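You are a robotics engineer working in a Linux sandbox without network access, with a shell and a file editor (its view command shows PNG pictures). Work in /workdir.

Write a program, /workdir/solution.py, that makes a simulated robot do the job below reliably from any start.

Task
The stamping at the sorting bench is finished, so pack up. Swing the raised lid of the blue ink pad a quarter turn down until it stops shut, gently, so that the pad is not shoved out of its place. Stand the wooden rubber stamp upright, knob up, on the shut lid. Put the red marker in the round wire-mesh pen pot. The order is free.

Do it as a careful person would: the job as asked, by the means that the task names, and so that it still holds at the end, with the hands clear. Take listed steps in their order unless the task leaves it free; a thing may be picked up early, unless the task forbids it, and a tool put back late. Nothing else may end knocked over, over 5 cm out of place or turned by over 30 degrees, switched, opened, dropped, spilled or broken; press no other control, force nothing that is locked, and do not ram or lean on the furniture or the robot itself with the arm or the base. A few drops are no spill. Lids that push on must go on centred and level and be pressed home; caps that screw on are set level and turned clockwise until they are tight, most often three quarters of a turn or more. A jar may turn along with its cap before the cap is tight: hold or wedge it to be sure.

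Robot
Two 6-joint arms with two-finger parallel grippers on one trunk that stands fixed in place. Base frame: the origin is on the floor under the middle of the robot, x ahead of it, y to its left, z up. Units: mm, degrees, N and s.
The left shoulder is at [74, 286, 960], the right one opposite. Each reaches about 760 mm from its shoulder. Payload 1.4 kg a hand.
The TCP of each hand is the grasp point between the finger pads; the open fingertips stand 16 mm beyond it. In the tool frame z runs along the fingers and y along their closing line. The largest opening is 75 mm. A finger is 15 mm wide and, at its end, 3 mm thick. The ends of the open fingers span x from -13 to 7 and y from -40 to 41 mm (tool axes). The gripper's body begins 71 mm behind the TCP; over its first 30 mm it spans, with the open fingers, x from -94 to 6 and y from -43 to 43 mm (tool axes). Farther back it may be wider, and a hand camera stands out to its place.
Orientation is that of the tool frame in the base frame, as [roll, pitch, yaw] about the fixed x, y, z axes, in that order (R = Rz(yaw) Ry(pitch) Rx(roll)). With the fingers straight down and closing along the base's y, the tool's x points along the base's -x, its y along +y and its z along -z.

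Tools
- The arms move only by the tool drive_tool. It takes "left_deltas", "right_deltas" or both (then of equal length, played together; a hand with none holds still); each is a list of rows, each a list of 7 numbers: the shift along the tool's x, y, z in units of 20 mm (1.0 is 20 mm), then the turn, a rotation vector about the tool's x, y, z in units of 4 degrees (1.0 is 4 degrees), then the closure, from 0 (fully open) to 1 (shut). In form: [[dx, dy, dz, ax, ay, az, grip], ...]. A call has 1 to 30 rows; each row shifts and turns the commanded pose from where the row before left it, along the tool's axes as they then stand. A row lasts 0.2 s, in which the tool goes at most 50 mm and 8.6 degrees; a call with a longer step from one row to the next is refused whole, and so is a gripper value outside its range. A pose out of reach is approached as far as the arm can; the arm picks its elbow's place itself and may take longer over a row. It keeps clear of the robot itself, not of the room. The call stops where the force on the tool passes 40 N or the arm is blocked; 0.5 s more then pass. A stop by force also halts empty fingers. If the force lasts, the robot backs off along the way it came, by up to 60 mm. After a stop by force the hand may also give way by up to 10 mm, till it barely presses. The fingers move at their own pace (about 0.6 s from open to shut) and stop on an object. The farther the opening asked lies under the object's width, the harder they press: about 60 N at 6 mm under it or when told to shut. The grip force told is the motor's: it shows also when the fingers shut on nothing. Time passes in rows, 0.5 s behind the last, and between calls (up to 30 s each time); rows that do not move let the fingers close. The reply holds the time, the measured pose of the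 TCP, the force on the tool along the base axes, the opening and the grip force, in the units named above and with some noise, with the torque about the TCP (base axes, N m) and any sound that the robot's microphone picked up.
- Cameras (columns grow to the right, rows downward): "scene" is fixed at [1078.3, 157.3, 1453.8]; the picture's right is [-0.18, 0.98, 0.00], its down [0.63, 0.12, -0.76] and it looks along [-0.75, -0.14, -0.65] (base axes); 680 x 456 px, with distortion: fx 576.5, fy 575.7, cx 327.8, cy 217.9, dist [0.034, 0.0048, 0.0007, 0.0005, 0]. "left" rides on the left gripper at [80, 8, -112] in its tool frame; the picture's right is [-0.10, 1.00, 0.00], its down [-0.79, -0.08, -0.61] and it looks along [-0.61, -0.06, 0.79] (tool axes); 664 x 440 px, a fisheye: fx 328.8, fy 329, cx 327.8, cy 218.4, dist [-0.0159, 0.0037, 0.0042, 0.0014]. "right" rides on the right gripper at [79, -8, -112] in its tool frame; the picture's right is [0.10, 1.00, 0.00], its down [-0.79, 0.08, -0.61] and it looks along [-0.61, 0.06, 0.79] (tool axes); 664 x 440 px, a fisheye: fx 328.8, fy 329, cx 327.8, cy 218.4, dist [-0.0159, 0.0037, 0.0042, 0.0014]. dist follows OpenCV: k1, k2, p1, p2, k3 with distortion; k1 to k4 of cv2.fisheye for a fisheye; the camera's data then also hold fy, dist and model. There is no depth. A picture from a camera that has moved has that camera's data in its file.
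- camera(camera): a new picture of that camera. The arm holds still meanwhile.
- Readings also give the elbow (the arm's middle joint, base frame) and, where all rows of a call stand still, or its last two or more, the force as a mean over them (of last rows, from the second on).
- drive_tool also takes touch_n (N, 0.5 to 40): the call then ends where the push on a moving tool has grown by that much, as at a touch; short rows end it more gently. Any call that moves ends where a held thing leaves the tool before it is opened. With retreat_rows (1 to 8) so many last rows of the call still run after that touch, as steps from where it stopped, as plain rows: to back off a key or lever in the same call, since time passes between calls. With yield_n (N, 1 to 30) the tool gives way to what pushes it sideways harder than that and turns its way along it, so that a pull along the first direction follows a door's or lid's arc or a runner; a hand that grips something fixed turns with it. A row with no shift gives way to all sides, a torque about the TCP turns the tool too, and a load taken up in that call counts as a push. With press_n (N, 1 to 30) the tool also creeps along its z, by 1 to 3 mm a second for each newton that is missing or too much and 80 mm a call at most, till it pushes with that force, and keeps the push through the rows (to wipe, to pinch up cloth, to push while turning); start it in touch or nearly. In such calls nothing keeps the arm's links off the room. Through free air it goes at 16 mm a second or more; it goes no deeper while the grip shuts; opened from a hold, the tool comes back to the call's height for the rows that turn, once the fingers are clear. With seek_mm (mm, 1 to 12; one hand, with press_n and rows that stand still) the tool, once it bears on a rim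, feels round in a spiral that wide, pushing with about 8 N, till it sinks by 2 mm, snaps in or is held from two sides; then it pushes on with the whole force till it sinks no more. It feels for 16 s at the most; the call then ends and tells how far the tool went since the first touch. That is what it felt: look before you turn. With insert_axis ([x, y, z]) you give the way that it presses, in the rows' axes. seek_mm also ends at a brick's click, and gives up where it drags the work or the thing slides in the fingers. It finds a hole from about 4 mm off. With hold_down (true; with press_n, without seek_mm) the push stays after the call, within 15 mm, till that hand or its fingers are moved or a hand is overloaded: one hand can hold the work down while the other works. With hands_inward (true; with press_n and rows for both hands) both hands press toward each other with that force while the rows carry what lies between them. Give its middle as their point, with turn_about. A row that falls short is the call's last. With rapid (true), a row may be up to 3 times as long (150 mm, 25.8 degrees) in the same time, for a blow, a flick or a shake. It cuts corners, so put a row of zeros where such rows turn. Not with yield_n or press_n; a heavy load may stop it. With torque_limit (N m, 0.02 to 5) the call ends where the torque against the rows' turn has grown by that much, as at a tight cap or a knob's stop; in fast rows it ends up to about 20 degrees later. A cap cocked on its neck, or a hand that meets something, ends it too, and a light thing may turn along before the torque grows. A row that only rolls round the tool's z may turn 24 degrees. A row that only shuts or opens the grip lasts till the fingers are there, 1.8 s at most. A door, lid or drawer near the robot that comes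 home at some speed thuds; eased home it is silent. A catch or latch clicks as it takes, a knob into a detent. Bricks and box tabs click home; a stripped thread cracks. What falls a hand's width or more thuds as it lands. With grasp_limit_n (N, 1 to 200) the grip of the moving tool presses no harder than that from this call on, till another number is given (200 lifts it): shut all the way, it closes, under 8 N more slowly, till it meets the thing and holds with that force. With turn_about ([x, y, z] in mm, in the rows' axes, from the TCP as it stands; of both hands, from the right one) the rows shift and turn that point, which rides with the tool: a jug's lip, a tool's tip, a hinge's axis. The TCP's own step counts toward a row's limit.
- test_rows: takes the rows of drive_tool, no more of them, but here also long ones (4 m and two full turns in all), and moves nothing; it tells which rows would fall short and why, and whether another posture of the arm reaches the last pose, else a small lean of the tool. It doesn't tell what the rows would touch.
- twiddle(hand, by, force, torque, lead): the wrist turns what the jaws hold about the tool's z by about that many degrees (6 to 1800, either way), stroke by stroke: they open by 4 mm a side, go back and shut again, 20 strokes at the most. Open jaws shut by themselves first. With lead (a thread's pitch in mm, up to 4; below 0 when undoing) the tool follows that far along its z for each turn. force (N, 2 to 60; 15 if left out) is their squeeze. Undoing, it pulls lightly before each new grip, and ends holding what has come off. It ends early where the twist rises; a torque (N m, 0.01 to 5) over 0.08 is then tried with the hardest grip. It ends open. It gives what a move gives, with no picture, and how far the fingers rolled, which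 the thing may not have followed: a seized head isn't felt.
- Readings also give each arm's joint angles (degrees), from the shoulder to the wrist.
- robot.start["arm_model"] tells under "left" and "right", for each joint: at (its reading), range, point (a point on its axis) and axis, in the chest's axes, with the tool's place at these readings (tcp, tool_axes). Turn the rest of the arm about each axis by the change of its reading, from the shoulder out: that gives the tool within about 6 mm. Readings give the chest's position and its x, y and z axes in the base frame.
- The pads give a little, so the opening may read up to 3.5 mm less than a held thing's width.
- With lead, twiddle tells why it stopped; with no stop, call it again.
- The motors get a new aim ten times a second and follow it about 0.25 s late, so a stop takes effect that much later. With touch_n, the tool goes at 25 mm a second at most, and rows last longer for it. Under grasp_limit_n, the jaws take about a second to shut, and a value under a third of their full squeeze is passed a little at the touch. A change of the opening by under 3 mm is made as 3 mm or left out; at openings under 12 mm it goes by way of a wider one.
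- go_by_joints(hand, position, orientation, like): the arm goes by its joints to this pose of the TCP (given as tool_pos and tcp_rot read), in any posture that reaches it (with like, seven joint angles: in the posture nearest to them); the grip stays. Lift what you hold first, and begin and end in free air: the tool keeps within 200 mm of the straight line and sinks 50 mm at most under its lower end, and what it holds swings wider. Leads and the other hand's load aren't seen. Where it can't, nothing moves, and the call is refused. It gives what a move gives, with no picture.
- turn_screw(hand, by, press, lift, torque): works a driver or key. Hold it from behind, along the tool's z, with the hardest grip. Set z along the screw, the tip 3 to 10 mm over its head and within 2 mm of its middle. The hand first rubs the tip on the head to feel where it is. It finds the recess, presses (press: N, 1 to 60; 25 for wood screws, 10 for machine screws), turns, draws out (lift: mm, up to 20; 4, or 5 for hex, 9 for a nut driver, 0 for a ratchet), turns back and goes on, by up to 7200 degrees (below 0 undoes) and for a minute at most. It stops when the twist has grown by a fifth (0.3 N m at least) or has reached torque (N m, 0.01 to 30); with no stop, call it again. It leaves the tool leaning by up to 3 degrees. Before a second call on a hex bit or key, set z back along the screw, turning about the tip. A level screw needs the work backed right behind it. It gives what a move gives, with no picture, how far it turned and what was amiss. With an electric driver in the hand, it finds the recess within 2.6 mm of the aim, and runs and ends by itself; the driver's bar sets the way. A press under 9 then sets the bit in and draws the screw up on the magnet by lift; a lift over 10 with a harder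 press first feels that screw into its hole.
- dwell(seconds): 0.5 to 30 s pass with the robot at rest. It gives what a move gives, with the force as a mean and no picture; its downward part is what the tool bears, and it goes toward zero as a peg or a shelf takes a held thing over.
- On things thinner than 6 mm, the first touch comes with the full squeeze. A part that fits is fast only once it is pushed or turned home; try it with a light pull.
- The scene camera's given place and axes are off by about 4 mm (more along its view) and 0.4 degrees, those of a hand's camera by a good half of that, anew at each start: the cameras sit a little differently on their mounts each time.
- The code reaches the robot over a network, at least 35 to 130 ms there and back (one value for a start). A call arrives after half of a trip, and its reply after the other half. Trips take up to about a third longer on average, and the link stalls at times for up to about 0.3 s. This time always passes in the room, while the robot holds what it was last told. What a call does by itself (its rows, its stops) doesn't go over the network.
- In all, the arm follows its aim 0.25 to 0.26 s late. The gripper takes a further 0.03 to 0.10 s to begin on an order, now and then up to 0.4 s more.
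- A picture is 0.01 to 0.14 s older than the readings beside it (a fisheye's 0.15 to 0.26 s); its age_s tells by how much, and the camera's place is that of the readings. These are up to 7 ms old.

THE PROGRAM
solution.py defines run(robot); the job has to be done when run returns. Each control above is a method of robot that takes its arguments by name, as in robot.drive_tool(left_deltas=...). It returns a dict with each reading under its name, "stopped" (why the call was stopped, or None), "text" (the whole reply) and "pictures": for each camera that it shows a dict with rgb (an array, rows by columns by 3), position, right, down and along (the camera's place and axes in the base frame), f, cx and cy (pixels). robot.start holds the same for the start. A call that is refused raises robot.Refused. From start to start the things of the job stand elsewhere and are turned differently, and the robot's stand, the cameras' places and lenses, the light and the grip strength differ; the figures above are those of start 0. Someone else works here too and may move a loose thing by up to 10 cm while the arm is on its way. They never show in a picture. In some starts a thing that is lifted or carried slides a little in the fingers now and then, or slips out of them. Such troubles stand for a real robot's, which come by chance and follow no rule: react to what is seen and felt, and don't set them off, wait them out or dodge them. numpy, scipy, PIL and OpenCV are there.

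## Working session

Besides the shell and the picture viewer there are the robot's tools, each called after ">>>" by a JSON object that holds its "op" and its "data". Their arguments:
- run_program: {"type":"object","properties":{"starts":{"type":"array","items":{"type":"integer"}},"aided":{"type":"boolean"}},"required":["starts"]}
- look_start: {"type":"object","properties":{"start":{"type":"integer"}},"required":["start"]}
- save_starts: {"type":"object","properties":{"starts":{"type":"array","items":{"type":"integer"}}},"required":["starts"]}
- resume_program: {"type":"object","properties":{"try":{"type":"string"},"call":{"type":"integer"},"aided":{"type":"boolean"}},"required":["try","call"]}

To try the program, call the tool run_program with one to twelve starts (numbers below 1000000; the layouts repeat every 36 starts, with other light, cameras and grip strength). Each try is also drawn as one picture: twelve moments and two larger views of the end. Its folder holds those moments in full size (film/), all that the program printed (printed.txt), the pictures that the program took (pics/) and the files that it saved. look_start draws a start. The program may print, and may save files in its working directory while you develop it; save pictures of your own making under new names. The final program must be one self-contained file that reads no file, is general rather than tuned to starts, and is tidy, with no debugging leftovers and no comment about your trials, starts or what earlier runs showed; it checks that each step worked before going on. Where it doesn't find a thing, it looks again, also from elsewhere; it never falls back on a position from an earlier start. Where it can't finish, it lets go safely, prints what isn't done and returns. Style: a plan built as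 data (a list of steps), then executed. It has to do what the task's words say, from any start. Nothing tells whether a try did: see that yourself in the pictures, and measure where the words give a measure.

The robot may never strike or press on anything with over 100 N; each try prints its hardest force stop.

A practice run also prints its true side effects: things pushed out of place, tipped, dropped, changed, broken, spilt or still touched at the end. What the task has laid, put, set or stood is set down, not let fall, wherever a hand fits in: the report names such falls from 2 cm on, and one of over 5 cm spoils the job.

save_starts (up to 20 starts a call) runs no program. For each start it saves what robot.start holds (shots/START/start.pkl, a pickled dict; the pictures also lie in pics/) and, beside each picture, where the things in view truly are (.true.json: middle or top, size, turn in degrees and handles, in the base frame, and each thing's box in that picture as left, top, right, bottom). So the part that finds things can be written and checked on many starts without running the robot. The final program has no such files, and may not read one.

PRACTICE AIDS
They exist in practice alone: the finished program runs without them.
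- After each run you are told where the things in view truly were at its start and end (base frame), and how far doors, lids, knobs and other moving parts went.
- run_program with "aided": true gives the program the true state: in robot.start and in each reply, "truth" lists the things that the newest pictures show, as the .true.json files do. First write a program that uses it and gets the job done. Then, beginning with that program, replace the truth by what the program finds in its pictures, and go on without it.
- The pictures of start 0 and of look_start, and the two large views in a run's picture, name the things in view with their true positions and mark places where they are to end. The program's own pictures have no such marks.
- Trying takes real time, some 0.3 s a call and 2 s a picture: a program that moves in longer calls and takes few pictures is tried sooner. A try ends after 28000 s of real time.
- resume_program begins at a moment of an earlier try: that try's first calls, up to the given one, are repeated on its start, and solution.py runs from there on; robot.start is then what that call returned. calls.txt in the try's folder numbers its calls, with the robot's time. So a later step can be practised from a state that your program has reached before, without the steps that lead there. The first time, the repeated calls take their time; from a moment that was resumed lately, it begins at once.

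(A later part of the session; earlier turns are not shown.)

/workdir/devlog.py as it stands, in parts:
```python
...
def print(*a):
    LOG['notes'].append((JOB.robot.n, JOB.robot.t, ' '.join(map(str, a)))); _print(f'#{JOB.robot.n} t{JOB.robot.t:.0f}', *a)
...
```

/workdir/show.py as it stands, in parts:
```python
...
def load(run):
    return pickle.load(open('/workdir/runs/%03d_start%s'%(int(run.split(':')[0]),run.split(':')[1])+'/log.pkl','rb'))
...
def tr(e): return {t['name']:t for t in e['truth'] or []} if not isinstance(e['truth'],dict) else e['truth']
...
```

```bash
cd /workdir; python show.py 53:31 finds 12 41 | cut -c1-250; python show.py 53:29 finds 83 93 | cut -c1-250; python show.py 53:31 views "[15,16,28,37]" 0.8; cp v/s.png v/s1.png; python show.py 53:29 views "[84,85,87,89]" 0.8
```

```text
12 right lead_pad/look any None share None -> ('FLAT_PAD', [543, -203, 728], 1.41, 'tilt', 2.3, 'sag', -1.4) off None {'SHUT_PAD': 1.29, 'OPEN_PAD': 1.15, 'FLAT_PAD': 1.41} 
12 right lead_pad/look again FLAT_PAD share 1.0 -> ('FLAT_PAD', [543, -203, 728], 1.41, 'tilt', 2.3, 'sag', -1.4) off 7 {} 
15 scene confirm/glance any None share None -> ('STAMP', [368, -279, 740], 2.4, 'tilt', 0.0, 'sag', 0.0) off None {'STAMP': 2.4} 
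15 scene confirm/glance again STAMP share 1.0 -> ('STAMP', [368, -279, 740], 2.4, 'tilt', 0.0, 'sag', 0.0) off 15 {} 
15 scene confirm/glance any None share None -> ('POT', [488, 287, 722], 2.71, 'tilt', 0.1, 'sag', 0.0) off None {'POT': 2.71} 
15 scene confirm/glance again POT share 1.0 -> ('POT', [488, 287, 722], 2.71, 'tilt', 0.1, 'sag', 0.0) off 5 {} 
15 scene confirm/glance any None share None -> ('MARKER', [522, 45, 727], 2.62, 'tilt', 0.0, 'sag', -0.0) off None {'MARKER': 2.62} 
15 scene confirm/glance again MARKER share 1.0 -> ('MARKER', [522, 45, 727], 2.62, 'tilt', 0.0, 'sag', -0.0) off 11 {} 
16 right approach/confirm any None share None -> ('FLAT_PAD', [560, -252, 728], 0.59, 'tilt', 3.4, 'sag', 1.5) off None {'FLAT_PAD': 0.59} 
16 right approach/confirm again FLAT_PAD share 1.0 -> None off None {} 
19 scene check_lid/locate any None share None -> ('OPEN_PAD', [549, -281, 728], 1.12, 'tilt', 0.0, 'sag', 0.0) off None {'SHUT_PAD': 0.65, 'OPEN_PAD': 1.12, 'FLAT_PAD': 0.91} 
21 right locate/search any None share None -> ('FLAT_PAD', [555, -272, 728], 1.93, 'tilt', 1.8, 'sag', 1.4) off None {'SHUT_PAD': 1.27, 'OPEN_PAD': 1.57, 'FLAT_PAD': 1.93} 
23 right do/check_lid any None share None -> ('FLAT_PAD', [554, -270, 728], 2.09, 'tilt', 2.3, 'sag', 4.5) off None {'SHUT_PAD': 1.36, 'OPEN_PAD': 1.78, 'FLAT_PAD': 2.09} 
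23 right do/check_lid again FLAT_PAD share 1.0 -> ('FLAT_PAD', [554, -270, 728], 2.09, 'tilt', 2.3, 'sag', 4.5) off 3 {} 
24 scene locate/glance any None share None -> ('STAMP', [368, -279, 740], 2.39, 'tilt', 0.0, 'sag', -0.0) off None {'STAMP': 2.39} 
24 scene locate/glance again STAMP share 1.0 -> ('STAMP', [368, -279, 740], 2.39, 'tilt', 0.0, 'sag', -0.0) off 16 {} 
24 scene locate/glance any None share None -> ('POT', [487, 287, 722], 2.65, 'tilt', 0.1, 'sag', 0.0) off None {'POT': 2.65} 
24 scene locate/glance again POT share 1.0 -> ('POT', [487, 287, 722], 2.65, 'tilt', 0.1, 'sag', 0.0) off 6 {} 
24 scene locate/glance any None share None -> ('MARKER', [522, 44, 727], 2.63, 'tilt', 0.0, 'sag', 0.0) off None {'MARKER': 2.63} 
24 scene locate/glance again MARKER share 1.0 -> ('MARKER', [522, 44, 727], 2.63, 'tilt', 0.0, 'sag', 0.0) off 11 {} 
24 scene locate/glance any None share None -> ('FLAT_PAD', [548, -284, 728], 0.89, 'tilt', 0.1, 'sag', 0.1) off None {'FLAT_PAD': 0.89} 
24 scene locate/glance again FLAT_PAD share 1.0 -> ('FLAT_PAD', [548, -284, 728], 0.89, 'tilt', 0.1, 'sag', 0.1) off 18 {} 
27 scene look/glance any None share None -> ('STAMP', [368, -279, 740], 2.4, 'tilt', 0.0, 'sag', 0.0) off None {'STAMP': 2.4} 
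27 scene look/glance again STAMP share 1.0 -> ('STAMP', [368, -279, 740], 2.4, 'tilt', 0.0, 'sag', 0.0) off 15 {} 
27 scene look/glance any None share None -> ('POT', [488, 286, 722], 2.62, 'tilt', 0.1, 'sag', 0.0) off None {'POT': 2.62} 
27 scene look/glance again POT share 1.0 -> ('POT', [488, 286, 722], 2.62, 'tilt', 0.1, 'sag', 0.0) off 6 {} 
27 scene look/glance any None share None -> ('MARKER', [522, 44, 727], 2.63, 'tilt', 0.0, 'sag', 0.0) off None {'MARKER': 2.63} 
27 scene look/glance again MARKER share 1.0 -> ('MARKER', [522, 44, 727], 2.63, 'tilt', 0.0, 'sag', 0.0) off 11 {} 
28 right lead_pad/look any None share None -> ('OPEN_PAD', [571, -284, 728], 1.68, 'tilt', 5.6, 'sag', -0.2) off None {'SHUT_PAD': 1.41, 'OPEN_PAD': 1.68, 'FLAT_PAD': 1.45} 
28 right lead_pad/look again FLAT_PAD share 1.0 -> ('OPEN_PAD', [571, -284, 728], 1.68, 'tilt', 5.6, 'sag', -0.2) off 23 {} 
29 scene locate/glance any None share None -> ('STAMP', [368, -279, 740], 2.41, 'tilt', 0.0, 'sag', 0.1) off None {'STAMP': 2.41} 
29 scene locate/glance again STAMP share 1.0 -> ('STAMP', [368, -279, 740], 2.41, 'tilt', 0.0, 'sag', 0.1) off 15 {} 
29 scene locate/glance any None share None -> ('POT', [487, 286, 722], 2.65, 'tilt', 0.1, 'sag', 0.0) off None {'POT': 2.65} 
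29 scene locate/glance again POT share 1.0 -> ('POT', [487, 286, 722], 2.65, 'tilt', 0.1, 'sag', 0.0) off 6 {} 
29 scene locate/glance any None share None -> ('MARKER', [522, 45, 727], 2.62, 'tilt', 0.0, 'sag', -0.0) off None {'MARKER': 2.62} 
29 scene locate/glance again MARKER share 1.0 -> ('MARKER', [522, 45, 727], 2.62, 'tilt', 0.0, 'sag', -0.0) off 11 {} 
29 scene locate/glance any None share None -> ('OPEN_PAD', [549, -281, 728], 1.1, 'tilt', 0.0, 'sag', 0.0) off None {'OPEN_PAD': 1.1} 
29 scene locate/glance again OPEN_PAD share 1.0 -> ('OPEN_PAD', [549, -281, 728], 1.1, 'tilt', 0.0, 'sag', 0.0) off 23 {} 
32 right do/check_lid any None share None -> ('FLAT_PAD', [553, -268, 728], 2.12, 'tilt', 2.4, 'sag', 6.4) off None {'SHUT_PAD': 1.42, 'OPEN_PAD': 1.76, 'FLAT_PAD': 2.12} 
32 right do/check_lid again OPEN_PAD share 1.0 -> ('FLAT_PAD', [553, -268, 728], 2.12, 'tilt', 2.4, 'sag', 6.4) off 25 {} 
33 scene locate/glance any None share None -> ('STAMP', [368, -279, 740], 2.37, 'tilt', 0.0, 'sag', -0.0) off None {'STAMP': 2.37} 
33 scene locate/glance again STAMP share 1.0 -> ('STAMP', [368, -279, 740], 2.37, 'tilt', 0.0, 'sag', -0.0) off 15 {} 
33 scene locate/glance any None share None -> ('POT', [487, 286, 722], 2.66, 'tilt', 0.1, 'sag', 0.0) off None {'POT': 2.66} 
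33 scene locate/glance again POT share 1.0 -> ('POT', [487, 286, 722], 2.66, 'tilt', 0.1, 'sag', 0.0) off 6 {} 
33 scene locate/glance any None share None -> ('MARKER', [522, 45, 727], 2.62, 'tilt', 0.0, 'sag', -0.0) off None {'MARKER': 2.62} 
33 scene locate/glance again MARKER share 1.0 -> ('MARKER', [522, 45, 727], 2.62, 'tilt', 0.0, 'sag', -0.0) off 10 {} 
33 scene locate/glance any None share None -> ('FLAT_PAD', [548, -283, 728], 0.84, 'tilt', 0.1, 'sag', 0.0) off None {'FLAT_PAD': 0.84} 
33 scene locate/glance again FLAT_PAD share 1.0 -> ('FLAT_PAD', [548, -283, 728], 0.84, 'tilt', 0.1, 'sag', 0.0) off 19 {} 
36 scene look/glance any None share None -> ('STAMP', [368, -280, 740], 2.4, 'tilt', 0.0, 'sag', 0.0) off None {'STAMP': 2.4} 
36 scene look/glance again STAMP share 1.0 -> ('STAMP', [368, -280, 740], 2.4, 'tilt', 0.0, 'sag', 0.0) off 16 {} 
36 scene look/glance any None share None -> ('POT', [487, 287, 722], 2.69, 'tilt', 0.1, 'sag', 0.1) off None {'POT': 2.69} 
36 scene look/glance again POT share 1.0 -> ('POT', [487, 287, 722], 2.69, 'tilt', 0.1, 'sag', 0.1) off 5 {} 
36 scene look/glance any None share None -> ('MARKER', [522, 45, 727], 2.61, 'tilt', 0.0, 'sag', 0.0) off None {'MARKER': 2.61} 
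36 scene look/glance again MARKER share 1.0 -> ('MARKER', [522, 45, 727], 2.61, 'tilt', 0.0, 'sag', 0.0) off 10 {} 
37 right lead_pad/look any None share None -> ('OPEN_PAD', [572, -283, 728], 1.66, 'tilt', 5.8, 'sag', 0.1) off None {'SHUT_PAD': 1.39, 'OPEN_PAD': 1.66, 'FLAT_PAD': 1.48} 
37 right lead_pad/look again FLAT_PAD share 1.0 -> ('OPEN_PAD', [572, -282, 728], 1.62, 'tilt', 5.8, 'sag', 1.6) off 25 {} 
38 scene locate/glance any None share None -> ('STAMP', [368, -278, 740], 2.38, 'tilt', 0.0, 'sag', 0.0) off None {'STAMP': 2.38} 
38 scene locate/glance again STAMP share 1.0 -> ('STAMP', [368, -278, 740], 2.38, 'tilt', 0.0, 'sag', 0.0) off 15 {} 
38 scene locate/glance any None share None -> ('POT', [488, 287, 722], 2.68, 'tilt', 0.1, 'sag', 0.1) off None {'POT': 2.68} 
38 scene locate/glance again POT share 1.0 -> ('POT', [488, 287, 722], 2.68, 'tilt', 0.1, 'sag', 0.1) off 5 {} 
38 scene locate/glance any None share None -> ('MARKER', [522, 46, 727], 2.61, 'tilt', 0.0, 'sag', 0.0) off None {'MARKER': 2.61} 
38 scene locate/glance again MARKER share 1.0 -> ('MARKER', [522, 46, 727], 2.61, 'tilt', 0.0, 'sag', 0.0) off 10 {} 
38 scene locate/glance any None share None -> ('OPEN_PAD', [549, -281, 728], 1.11, 'tilt', 0.0, 'sag', 0.0) off None {'OPEN_PAD': 1.11} 
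38 scene locate/glance again OPEN_PAD share 1.0 -> ('OPEN_PAD', [549, -281, 728], 1.11, 'tilt', 0.0, 'sag', 0.0) off 24 {} 
41 right do/check_lid any None share None -> ('FLAT_PAD', [553, -272, 728], 2.08, 'tilt', 1.7, 'sag', 2.8) off None {'SHUT_PAD': 1.33, 'OPEN_PAD': 1.63, 'FLAT_PAD': 2.08} 
41 right do/check_lid again OPEN_PAD share 1.0 -> ('FLAT_PAD', [553, -272, 728], 2.08, 'tilt', 1.7, 'sag', 2.8) off 23 {} 
84 scene look/glance any None share None -> ('STAMP', [343, -182, 740], 1.52, 'tilt', 0.0, 'sag', 0.1) off None {'STAMP': 1.52} 
84 scene look/glance again STAMP share 1.0 -> ('STAMP', [343, -182, 740], 1.52, 'tilt', 0.0, 'sag', 0.1) off 15 {} 
84 scene look/glance any None share None -> ('POT', [513, 148, 722], 2.73, 'tilt', 0.1, 'sag', 0.2) off None {'POT': 2.73} 
84 scene look/glance again POT share 1.0 -> ('POT', [513, 148, 722], 2.73, 'tilt', 0.1, 'sag', 0.2) off 9 {} 
84 scene look/glance any None share None -> ('MARKER', [515, 64, 727], 2.43, 'tilt', 0.0, 'sag', -0.0) off None {'MARKER': 2.43} 
84 scene look/glance again MARKER share 1.0 -> ('MARKER', [515, 64, 727], 2.43, 'tilt', 0.0, 'sag', -0.0) off 12 {} 
85 right lead_pad/look any None share None -> ('OPEN_PAD', [457, -206, 728], 0.76, 'tilt', 4.2, 'sag', -9.2) off None {'SHUT_PAD': 0.32, 'OPEN_PAD': 0.76, 'FLAT_PAD': 0.48} 
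85 right lead_pad/look again OPEN_PAD share 1.0 -> None off None {} 
87 scene check_lid/locate any None share None -> ('OPEN_PAD', [452, -183, 728], 1.37, 'tilt', 0.0, 'sag', 0.0) off None {'SHUT_PAD': 0.02, 'OPEN_PAD': 1.37, 'FLAT_PAD': 0.42} 
89 right locate/search any None share None -> ('OPEN_PAD', [453, -208, 728], 0.75, 'tilt', 4.1, 'sag', -6.2) off None {'SHUT_PAD': 0.42, 'OPEN_PAD': 0.75, 'FLAT_PAD': 0.37} 
91 right locate/search any None share None -> ('OPEN_PAD', [462, -162, 728], 1.16, 'tilt', 9.2, 'sag', -4.5) off None {'SHUT_PAD': 0.67, 'OPEN_PAD': 1.16, 'FLAT_PAD': 0.24} 
93 right do/check_lid any None share None -> ('OPEN_PAD', [461, -173, 728], 1.11, 'tilt', 9.4, 'sag', -5.7) off None {'SHUT_PAD': 0.46, 'OPEN_PAD': 1.11, 'FLAT_PAD': 0.22} 
93 right do/check_lid again OPEN_PAD share 1.0 -> ('OPEN_PAD', [461, -173, 728], 1.11, 'tilt', 9.4, 'sag', -5.7) off 13 {} 
[15, 16, 28, 37]
[84, 85, 87, 89]
```

View /workdir/v/s1.png

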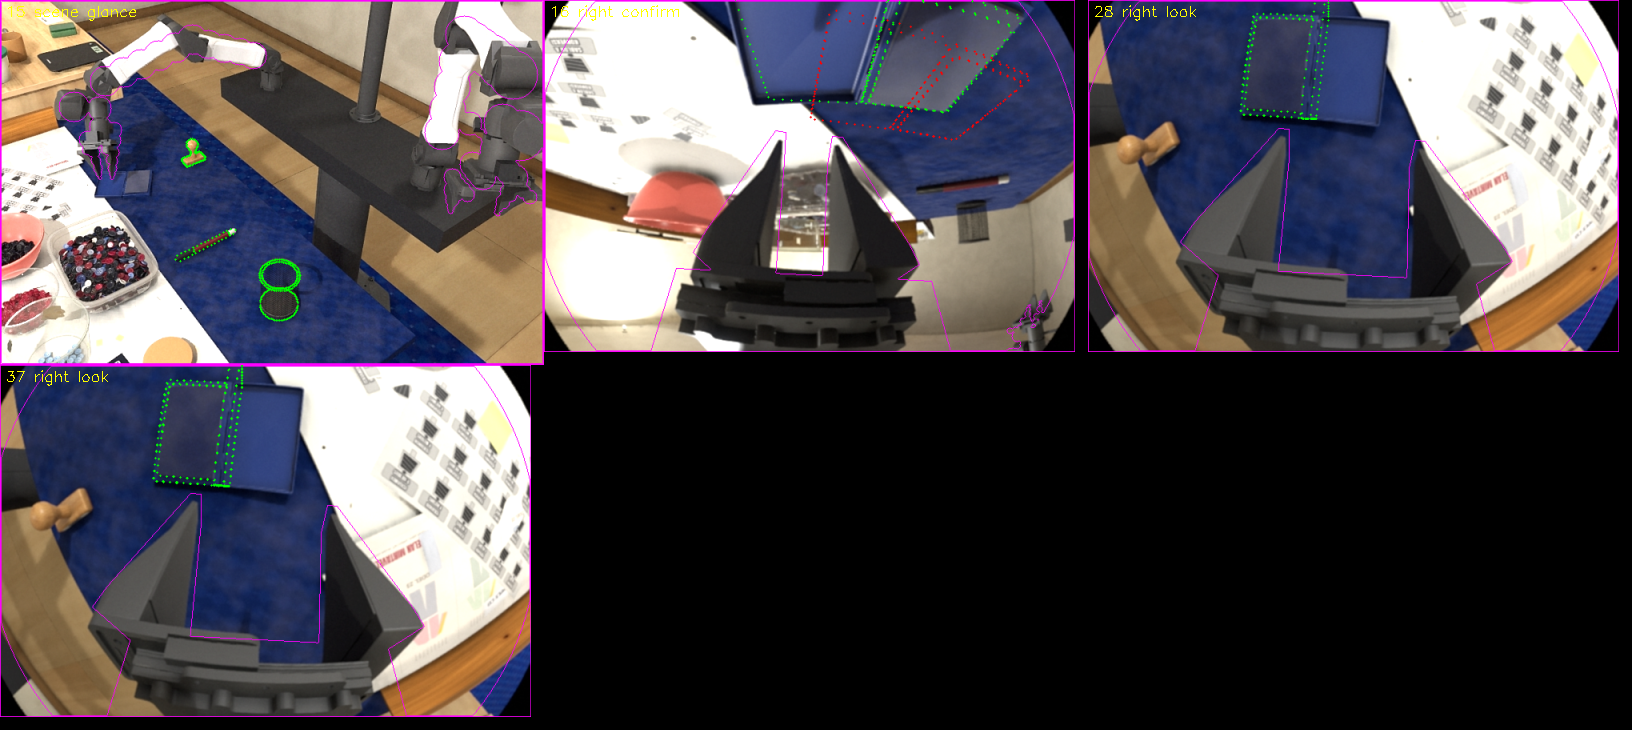

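View /workdir/v/s.png

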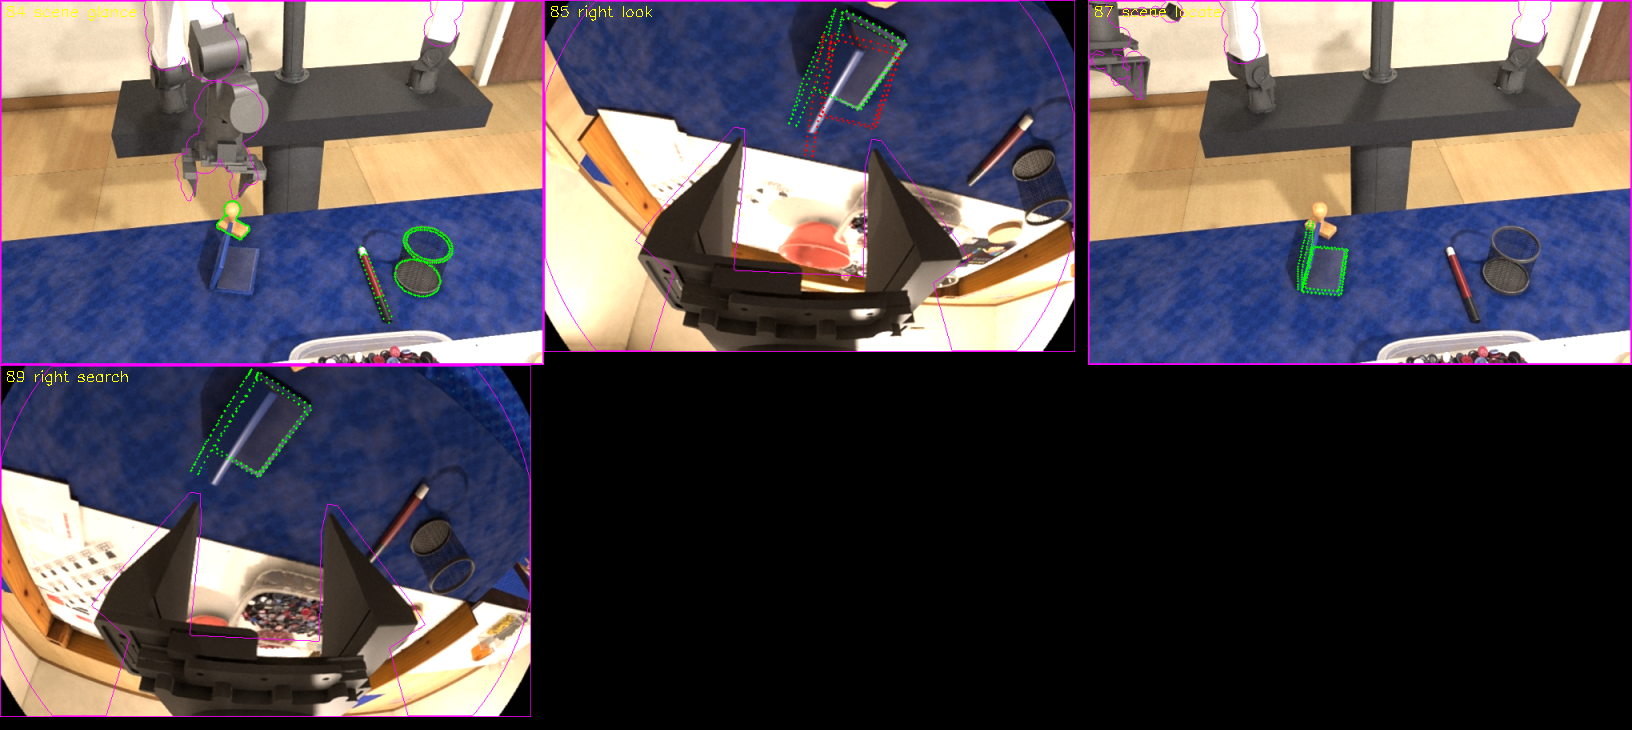

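```bash
cd /workdir; cat > t_forms.py <<'EOF'
from show import *
import glob
rows=[]
for d in sorted(glob.glob('runs/04[4-9]_*')+glob.glob('runs/05[0-9]_*')):
    try: L=pickle.load(open(d+'/log.pkl','rb'))
    except Exception: continue
    for e in L['views']:
        if not e.get('truth'): continue
        T=tr(e)
        if 'ink pad lid' not in T: continue
        for f in e['finds']:
            S={}
            for s in f.get('all',[]):
                if s[0].endswith('PAD'): S[s[0]]=max(S.get(s[0],0),s[2])
            if len(S)==3: rows.append((T['ink pad lid']['now'],e['cam']=='scene',S['SHUT_PAD'],S['OPEN_PAD'],S['FLAT_PAD'],d[5:],e['n']))
for lo,hi in ((-1,30),(60,110),(160,181)):
    for sc in (0,1):
        R=[r for r in rows if lo<r[0]<hi and r[1]==sc]
        if not R: continue
        A=np.array([r[2:5] for r in R]); print(lo,hi,'scene' if sc else 'hand',len(R),'pct 0/10/50/90/100',np.percentile(A,[0,10,50,90,100],axis=0).T.round(2).tolist())
        key={-1:lambda r:r[2]-max(r[3:5]),60:lambda r:r[3]-r[4],160:lambda r:r[4]-r[3]}[lo]
        print('   worst',[(r[5],r[6],r[0],*np.round(r[2:5],2).tolist()) for r in sorted(R,key=key)[:6]])
EOF
python t_forms.py
```

```text
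-1 30 hand 32 pct 0/10/50/90/100 [[1.27, 1.53, 1.77, 1.98, 2.07], [0.34, 0.42, 0.68, 0.99, 1.24], [0.16, 0.26, 0.4, 0.56, 0.74]]
   worst [('050_start57', 28, -0.0, 1.53, 1.24, 0.42), ('044_start52', 32, -0.0, 1.61, 1.01, 0.35), ('053_start16', 86, -0.0, 1.63, 1.01, 0.24), ('044_start49', 39, -0.0, 1.27, 0.62, 0.16), ('044_start46', 28, -0.0, 1.78, 1.03, 0.29), ('050_start62', 45, -0.0, 1.3, 0.54, 0.35)]
60 110 hand 45 pct 0/10/50/90/100 [[0.14, 0.19, 0.43, 0.66, 1.09], [0.75, 1.15, 1.6, 1.87, 2.06], [0.0, 0.19, 0.47, 0.79, 0.88]]
   worst [('053_start29', 85, 71.2, 0.32, 0.76, 0.48), ('053_start29', 89, 71.2, 0.42, 0.75, 0.37), ('050_start85', 8, 85.0, 1.09, 1.4, 0.59), ('050_start57', 6, 85.0, 0.3, 1.06, 0.19), ('050_start85', 17, 85.0, 0.67, 1.59, 0.71), ('053_start29', 93, 71.2, 0.46, 1.11, 0.22)]
60 110 scene 1 pct 0/10/50/90/100 [[0.02, 0.02, 0.02, 0.02, 0.02], [1.37, 1.37, 1.37, 1.37, 1.37], [0.42, 0.42, 0.42, 0.42, 0.42]]
   worst [('053_start29', 87, 71.2, 0.02, 1.37, 0.42)]
160 181 hand 87 pct 0/10/50/90/100 [[0.58, 1.1, 1.46, 1.71, 1.92], [0.72, 0.97, 1.4, 1.65, 1.87], [0.76, 1.41, 1.82, 2.08, 2.2]]
   worst [('053_start11', 81, 180.0, 0.93, 1.22, 0.77), ('053_start15', 48, 180.0, 0.58, 1.55, 1.32), ('053_start31', 28, 175.3, 1.41, 1.68, 1.45), ('053_start31', 37, 175.3, 1.39, 1.66, 1.48), ('051_start4', 11, 180.0, 0.83, 1.45, 1.32), ('053_start11', 47, 180.0, 1.68, 1.5, 1.42)]
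160 181 scene 4 pct 0/10/50/90/100 [[0.65, 0.67, 0.82, 1.01, 1.04], [0.82, 0.91, 1.12, 1.21, 1.24], [0.79, 0.83, 1.02, 1.29, 1.36]]
   worst [('050_start50', 21, 180.0, 0.92, 1.24, 0.79), ('053_start31', 19, 175.3, 0.65, 1.12, 0.91), ('050_start61', 25, 180.0, 1.04, 1.13, 1.36), ('044_start42', 25, 180.0, 0.71, 0.82, 1.13)]
```

```bash
cd /workdir; ls; wc -l src/*.py; cat build.sh mk.sh; cat src/a_head.py src/b_shapes.py
```

```text
bench.py
bench2.py
bench3.py
build.sh
bview.py
data.py
dev.py
devlog.py
e1.py
e2.py
e3.py
ed.py
edit1.py
edit2.py
edit3.py
edit4.py
edit5.py
edit6.py
exp1.py
exp10.py
exp11.py
exp12.py
exp13.py
exp14.py
exp15.py
exp16.py
exp17.py
exp18.py
exp2.py
exp3.py
exp4.py
exp5.py
exp6.py
exp7.py
exp8.py
exp9.py
f_job_old.py
gal.py
held.py
heldeval.py
heldfit.py
heldpics.py
heldprof.py
heldset.py
heldstat.py
hist.py
kin0.py
lib.py
mk.sh
pics
rel.py
replay.py
runs
sheet.py
shots
show.py
solution.py
src
src_v1
src_v2
src_v3
start0
t2.py
t3.py
t4.py
t5.py
t6.py
t7.py
t_b.py
t_c.py
t_col.py
t_col2.py
t_ease.py
t_false.py
t_fing.py
t_forms.py
t_fp.py
t_hand.py
t_held.py
t_k.py
t_lift.py
t_lift2.py
t_low.py
t_lowf.py
t_moved.py
t_os.py
t_pinch.py
t_pinch2.py
t_pinch3.py
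t_pinch4.py
t_pinch5.py
t_pinch6.py
t_pinch7.py
t_pinch8.py
t_pinch9.py
t_plan.py
t_plan2.py
t_plan3.py
t_scene.py
t_tmp.py
t_tmp2.py
t_two.py
v
  106 src/a_head.py
  194 src/b_shapes.py
  311 src/c_view.py
  240 src/d_arm.py
  297 src/e_plan.py
  437 src/f_job.py
 1585 total
#!/bin/bash
cd /workdir; cat src/[a-z]_*.py > ${1:-lib.py}
#!/bin/bash
cd /workdir; ./build.sh; cat lib.py devlog.py $1 > solution.py; python -c "import solution"
"""Pack up the stamping bench: shut the ink pad, stand the stamp on it, put the marker in the pen pot.

Units are mm and degrees, in the robot's base frame unless a name says otherwise.
"""
from collections import namedtuple
from itertools import combinations_with_replacement, product

import cv2
import numpy as np
from scipy.spatial import ConvexHull
from scipy.spatial.transform import Rotation

BENCH_Z = 720.0
X, Y, Z = np.eye(3)


# ---------------------------------------------------------------- geometry

def unit(v):
    v = np.asarray(v, float)
    return v / np.maximum(np.linalg.norm(v, axis=-1, keepdims=True), 1e-9)


def turn(axis, degrees):
    """Rotation matrix (or a stack of them, for an array of angles) about an axis."""
    x, y, z = unit(axis)
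    cross, angle = np.array([[0, -z, y], [z, 0, -x], [-y, x, 0]]), np.radians(degrees)[..., None, None]
    return np.eye(3) + np.sin(angle) * cross + (1 - np.cos(angle)) * (cross @ cross)


def turn_vector(matrix):
    return Rotation.from_matrix(matrix).as_rotvec(degrees=True)


def turn_onto(a, b):
    """The least rotation that takes direction a to direction b."""
    return Rotation.align_vectors([b], [a])[0].as_matrix()


def ramp(value, low, high):
    return np.clip((value - low) / (high - low), 0, 1)


def grid(*values):
    return [column.ravel() for column in np.meshgrid(*(np.asarray(v, float) for v in values), indexing="ij")]


def spaced(low, high, step):
    """Middles of the equal pieces, about a step long, of an interval."""
    count = max(1, round((high - low) / step))
    return low + (np.arange(count) + 0.5) * (high - low) / count


class Pose:
    """A place and a rotation matrix whose columns are the local axes; or arrays of both."""

    def __init__(self, at, axes=np.eye(3)):
        at, axes = np.asarray(at, float), np.asarray(axes, float)
        shape = np.broadcast_shapes(at.shape[:-1], axes.shape[:-2])
        self.at, self.axes = np.broadcast_to(at, (*shape, 3)), np.broadcast_to(axes, (*shape, 3, 3))

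    @staticmethod
    def join(*paths):
        """Single poses and lists of them, one after the other."""
        return Pose(np.vstack([path.at for path in paths]), np.vstack([path.axes.reshape(-1, 3, 3) for path in paths]))

    def __getitem__(self, index):
        return Pose(self.at[index], self.axes[index])

    def __matmul__(self, other):
        return Pose((self.axes @ other.at[..., None])[..., 0] + self.at, self.axes @ other.axes)

    def outer(self, points):
        """Local points (one, or a list) in the outer frame."""
        points = np.asarray(points, float)
        return points @ np.swapaxes(self.axes, -1, -2) + (self.at if points.ndim == 1 else self.at[..., None, :])

    def inner(self, points):
        """Outer points in the frame of a single pose."""
        return (np.asarray(points, float) - self.at) @ self.axes

    def inverse(self):
        return Pose(-(self.at[..., None, :] @ self.axes)[..., 0, :], np.swapaxes(self.axes, -1, -2))

    def shifted(self, by):
        return Pose(self.at + by, self.axes)

    def backed(self, distance):
        return self.shifted(-distance * self.axes[..., 2])

    def toward(self, other, shares):
        """Poses so many shares of the straight way to another."""
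        turns = Rotation.from_rotvec(np.outer(shares, turn_vector(other.axes @ self.axes.T)), degrees=True)
        return Pose(self.at + np.outer(shares, other.at - self.at), turns.as_matrix() @ self.axes)


ORIGIN = Pose(np.zeros(3))


def angle_between(poses, other):
    return np.linalg.norm(turn_vector(poses.axes @ other.axes.T), axis=-1)


def separation(poses, other):
    """Millimetres plus degrees."""
    return np.linalg.norm(poses.at - other.at, axis=-1) + angle_between(poses, other)


# ---------------------------------------------------------------- what the things look like

EDGE_BINS = 12
WOOD, RED, SHADED_RED, WHITE, GREY, TIN, FELT, LID, HIDDEN, CLOTH = COLOURS = range(EDGE_BINS, EDGE_BINS + 10)

# Outline points with their tangents, and points that should show a colour, in the thing's own frame.
Template = namedtuple("Template", "points tangents spots colours")


class Box:
    def __init__(self, low, high, pose=ORIGIN):
        self.low, self.high, self.pose = np.array(low, float), np.array(high, float), pose

    def outline(self, eye, step):
        points, tangents = [], []
        for axis, corner in product(range(3), product(*zip(self.low, self.high))):
            if corner[axis] == self.low[axis] and self.high[axis] - self.low[axis] > 10:
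                line = np.outer(spaced(0, self.high[axis] - self.low[axis], step), np.eye(3)[axis]) + corner
                points.append(self.pose.outer(line))
                tangents.append(np.tile(self.pose.axes[:, axis], (len(line), 1)))
        return np.vstack(points), np.vstack(tangents)

    def covers(self, eye, points, beyond):
        """Whether the sight line to each point (with beyond: also past it) runs through the box."""
        start = self.pose.inner(eye)
        ray = self.pose.inner(points) - start + 1e-9
        a, b = (self.low + 0.5 - start) / ray, (self.high - 0.5 - start) / ray
        enter, leave = np.minimum(a, b).max(-1), np.maximum(a, b).min(-1)
        return (enter < leave) & (beyond | (enter < 1))

    def distance(self, points):
        local = self.pose.inner(points)
        return np.linalg.norm(local - np.clip(local, self.low, self.high), axis=-1)


class Ball:
    def __init__(self, middle, radius):
        self.middle, self.radius = np.array(middle, float), radius

    def outline(self, eye, step):
        sight = unit(self.middle - eye)
        spokes = turn(sight, spaced(0, 360, np.degrees(step / self.radius))) @ unit(np.cross(sight, [0.6, 0.7, 0.1]))
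        return self.middle + self.radius * spokes, np.cross(sight, spokes)

    def covers(self, eye, points, beyond):
        ray = unit(points - eye)
        depth = ray @ (self.middle - eye)
        near = np.linalg.norm(eye + depth[:, None] * ray - self.middle, axis=1) < self.radius - 0.5
        return near & (beyond | (depth < np.linalg.norm(points - eye, axis=1)))

    def distance(self, points):
        return np.linalg.norm(points - self.middle, axis=-1) - self.radius


class Post:
    """An upright cylinder."""

    def __init__(self, foot, radius, height):
        self.foot, self.radius, self.height = np.array(foot, float), radius, height

    def distance(self, points):
        x, y, z = np.moveaxis(points - self.foot, -1, 0)
        return np.hypot(np.maximum(np.hypot(x, y) - self.radius, 0), z - np.clip(z, 0, self.height))


CROSSBEAM = Box([-70, -430, 803], [168, 430, 872])
TRUNK = [CROSSBEAM, Post((0, 0, 0), 75, 810), Post((0, 0, 860), 40, 700), Post((60, 300, 860), 48, 130), Post((60, -300, 860), 48, 130)]


def seen_outline(solids, eye, step, silhouette):
    points, tangents = map(np.vstack, zip(*(solid.outline(eye, step) for solid in solids)))
    hidden = np.any([solid.covers(eye, points, silhouette) for solid in solids], axis=0)
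    shown = ~hidden | hidden.all()
    return points[shown], tangents[shown]


def ring(radius, height, step):
    spokes = turn(Z, spaced(0, 360, np.degrees(step / radius))) @ X
    return radius * spokes + height * Z, np.cross(Z, spokes)


def painted(*groups):
    spots = np.vstack([np.reshape(points, (-1, 3)) for _, points in groups]).astype(float)
    return spots, np.concatenate([np.full(np.size(points) // 3, colour) for colour, points in groups])


class Pad:
    """The ink pad: origin under its middle, x along the hinge, the hinge at +y."""
    name = "ink pad"
    HALF_LENGTH, HALF_WIDTH, WIDTH, HINGE_Z, FELT_Z, TOP = 55.0, 36.0, 72.0, 8.0, 10.0, 15.0
    rest, key_spot, key_colour, span = ORIGIN, 8 * Z, TIN, 66.0
    balls = np.array(list(product([-48, -24, 0, 24, 48], [-29, 0, 29], [5], [9])), float)

    def __init__(self, lid_angle, lid_colour, fair):
        self.lid_angle, self.lid_colour, self.fair = lid_angle, lid_colour, fair
        self.yaws = np.arange(0, 360 if lid_angle else 180, 7.5)
        a, b = self.HALF_LENGTH, self.HALF_WIDTH
        self.lid = Pose(np.array([0, b, self.HINGE_Z]), turn(X, -lid_angle))
        self.solids = [Box([-a, -b, 0], [a, b, self.TOP])] if not lid_angle else [
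            Box([-a, -b, 5], [a, b, 7]),
            Box([5.5 - a, 4.5 - b, 8.8], [a - 5.5, b - 4.5, self.FELT_Z]),
            Box([0.5 - a, 0.5 - 2 * b, 0], [a - 0.5, -1, 7.5], self.lid)]

    def template(self, eye, step):
        face = np.array(list(product([-36, -12, 12, 36], [-18, 18], [self.FELT_Z])))
        lid = self.lid.outer(face - [0, self.HALF_WIDTH, 5])
        behind = 122 if self.lid_angle > 90 else 50
        around = [*product([-35, 35], [-50, behind], [0]), (-69, 0, 0), (69, 0, 0)]
        hidden = self.solids[-1].covers(eye, face, False)
        faces = [(FELT, face[~hidden]), (HIDDEN, face[hidden]), (self.lid_colour, lid[::2])] if self.lid_angle else [(LID, lid)]
        return Template(*seen_outline(self.solids, eye, 2 * step, False), *painted(*faces, (CLOTH, around)))


class FlatLid:
    """The far edges of a lid that lies flat open, which are all that tell it from one that stands."""
    key_spot = Pad.key_spot

    def template(self, eye, step):
        whole = FLAT_PAD.template(eye, step)
        far = whole.points[:, 1] > Pad.HALF_WIDTH + 16
        return whole._replace(points=whole.points[far], tangents=whole.tangents[far])


class Stamp:
    """The stamp: origin under its foot, z up to the knob, x along the block."""
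    name = "rubber stamp"
    KNOB, KNOB_RADIUS = 60.5 * Z, 16.3
    key_spot, key_colour, span = 20 * Z, WOOD, 45.0
    solids = [Box([-30, -15, 3], [30, 15, 16]), Ball(KNOB, KNOB_RADIUS), Ball(47 * Z, 11), Ball(36 * Z, 7), Ball(25 * Z, 8)]
    balls = np.array([[0, 0, 60.5, 17], [0, 0, 36, 12], *product([-22, 0, 22], [-7, 7], [10], [10])], float)

    def __init__(self, rest, fair):
        self.rest, self.fair, self.upright = rest, fair, rest.axes[2, 2] > 0.99
        self.yaws = np.arange(0, 180 if self.upright else 360, 15.0)

    def template(self, eye, step):
        points, tangents = seen_outline(self.solids, eye, step, True)
        middles = np.where(points[:, 2:] > 30, self.KNOB, 12 * Z)
        away = np.cross(tangents, unit(points - eye))
        around = points + 6 * unit(away * np.sum(away * (points - middles), axis=1, keepdims=True))
        around = around[points[:, 2] < 22]
        wood = [*product([-22, 22], [-8, 8], [16]), *product([-8, 8], [-8, 8], [61]), (0, 0, 40), (0, 0, 20)]
        return Template(points, tangents, *painted((WOOD, wood), (CLOTH, around[::max(1, len(around) // 6)])))


class Marker:
    """The marker: origin at the white end, z along it to the cap's end."""
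    name = "red marker"
    LENGTH, RADIUS, BARREL = 164.5, 7.0, (20.0, 118.5)
    rest = Pose(np.array([-LENGTH / 2, 0, RADIUS]), turn(Y, 90))
    key_spot, key_colour, span, yaws, fair = LENGTH / 2 * Z, RED, LENGTH / 2, np.arange(0, 360, 5.0), 0.38
    solids = [Post((0, 0, 0), RADIUS + 1, LENGTH)]
    balls = np.array([[0, 0, z, 8] for z in np.linspace(7, LENGTH - 7, 12)])

    def template(self, eye, step):
        side = unit(np.cross(Z, eye))
        front = np.cross(side, Z) * self.RADIUS

        def along(low, high, offsets, gap):
            return np.array([z * Z + offset * side for z in spaced(low, high, gap) for offset in offsets])

        sides = along(2, self.LENGTH - 2, (-self.RADIUS, self.RADIUS), 3 * step)
        bands = [z * Z + front + offset * side for z in self.BARREL for offset in (-2, 2)]
        ends = [z * Z + front * np.sign((eye[2] - z) * (1 if z else -1)) * -0.8 for z in (0, self.LENGTH)]
        tangents = [Z] * len(sides) + [side] * (len(bands) + len(ends))
        return Template(np.vstack([sides, bands, ends]), np.array(tangents), *painted(
            (WHITE, along(2, 14, (-2, 2), 6) + front), (RED, along(*self.BARREL, (-4, 4), 17) + 0.8 * front),
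            (GREY, along(122, self.LENGTH, (-3, 3), 14) + 0.9 * front), (CLOTH, along(0, self.LENGTH, (-14, 14), 55))))


class Pot:
    """The pen pot: origin under its middle."""
    name = "pen pot"
    RADIUS, HEIGHT = 40.0, 98.0
    rest, key_spot, key_colour, span, yaws, fair = ORIGIN, 2 * Z, GREY, RADIUS, np.zeros(1), 0.32

    def __init__(self, *contents):
        self.solids = [Post((0, 0, 0), self.RADIUS + 1, self.HEIGHT), *contents]

    def template(self, eye, step):
        rim, rim_tangents = ring(self.RADIUS - 1.5, self.HEIGHT - 2, 2 * step)
        across = 2.4 * unit(np.cross(rim_tangents, rim - eye))
        foot, foot_tangents = ring(self.RADIUS, 1.5, step)
        foot[foot @ eye < self.RADIUS ** 2, 2] = 8
        return Template(np.vstack([rim + across, rim - across, foot]), np.vstack([rim_tangents, rim_tangents, foot_tangents]),
                        *painted((GREY, rim[::max(1, len(rim) // 10)]), (GREY, ring(30, 2, 20)[0]), (CLOTH, ring(52, 0, 32)[0])))


SHUT_PAD, OPEN_PAD, FLAT_PAD = PAD_FORMS = Pad(0.0, LID, 0.48), Pad(85.0, TIN, 0.42), Pad(180.0, LID, 0.40)
MARKER, POT, FULL_POT = Marker(), Pot(), Pot(Post(Pot.HEIGHT * Z, 68, 70))
STAMP, STAMP_ON_LID = Stamp(ORIGIN, 0.36), Stamp(Pose(Pad.TOP * Z), 0.36)
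STAMP_ON_SIDE, STAMP_ON_END = Stamp(Pose([0, 20, 16], turn(X, 90)), 0.39), Stamp(Pose([-20, 0, 35], turn(Y, 108.5)), 0.43)
```

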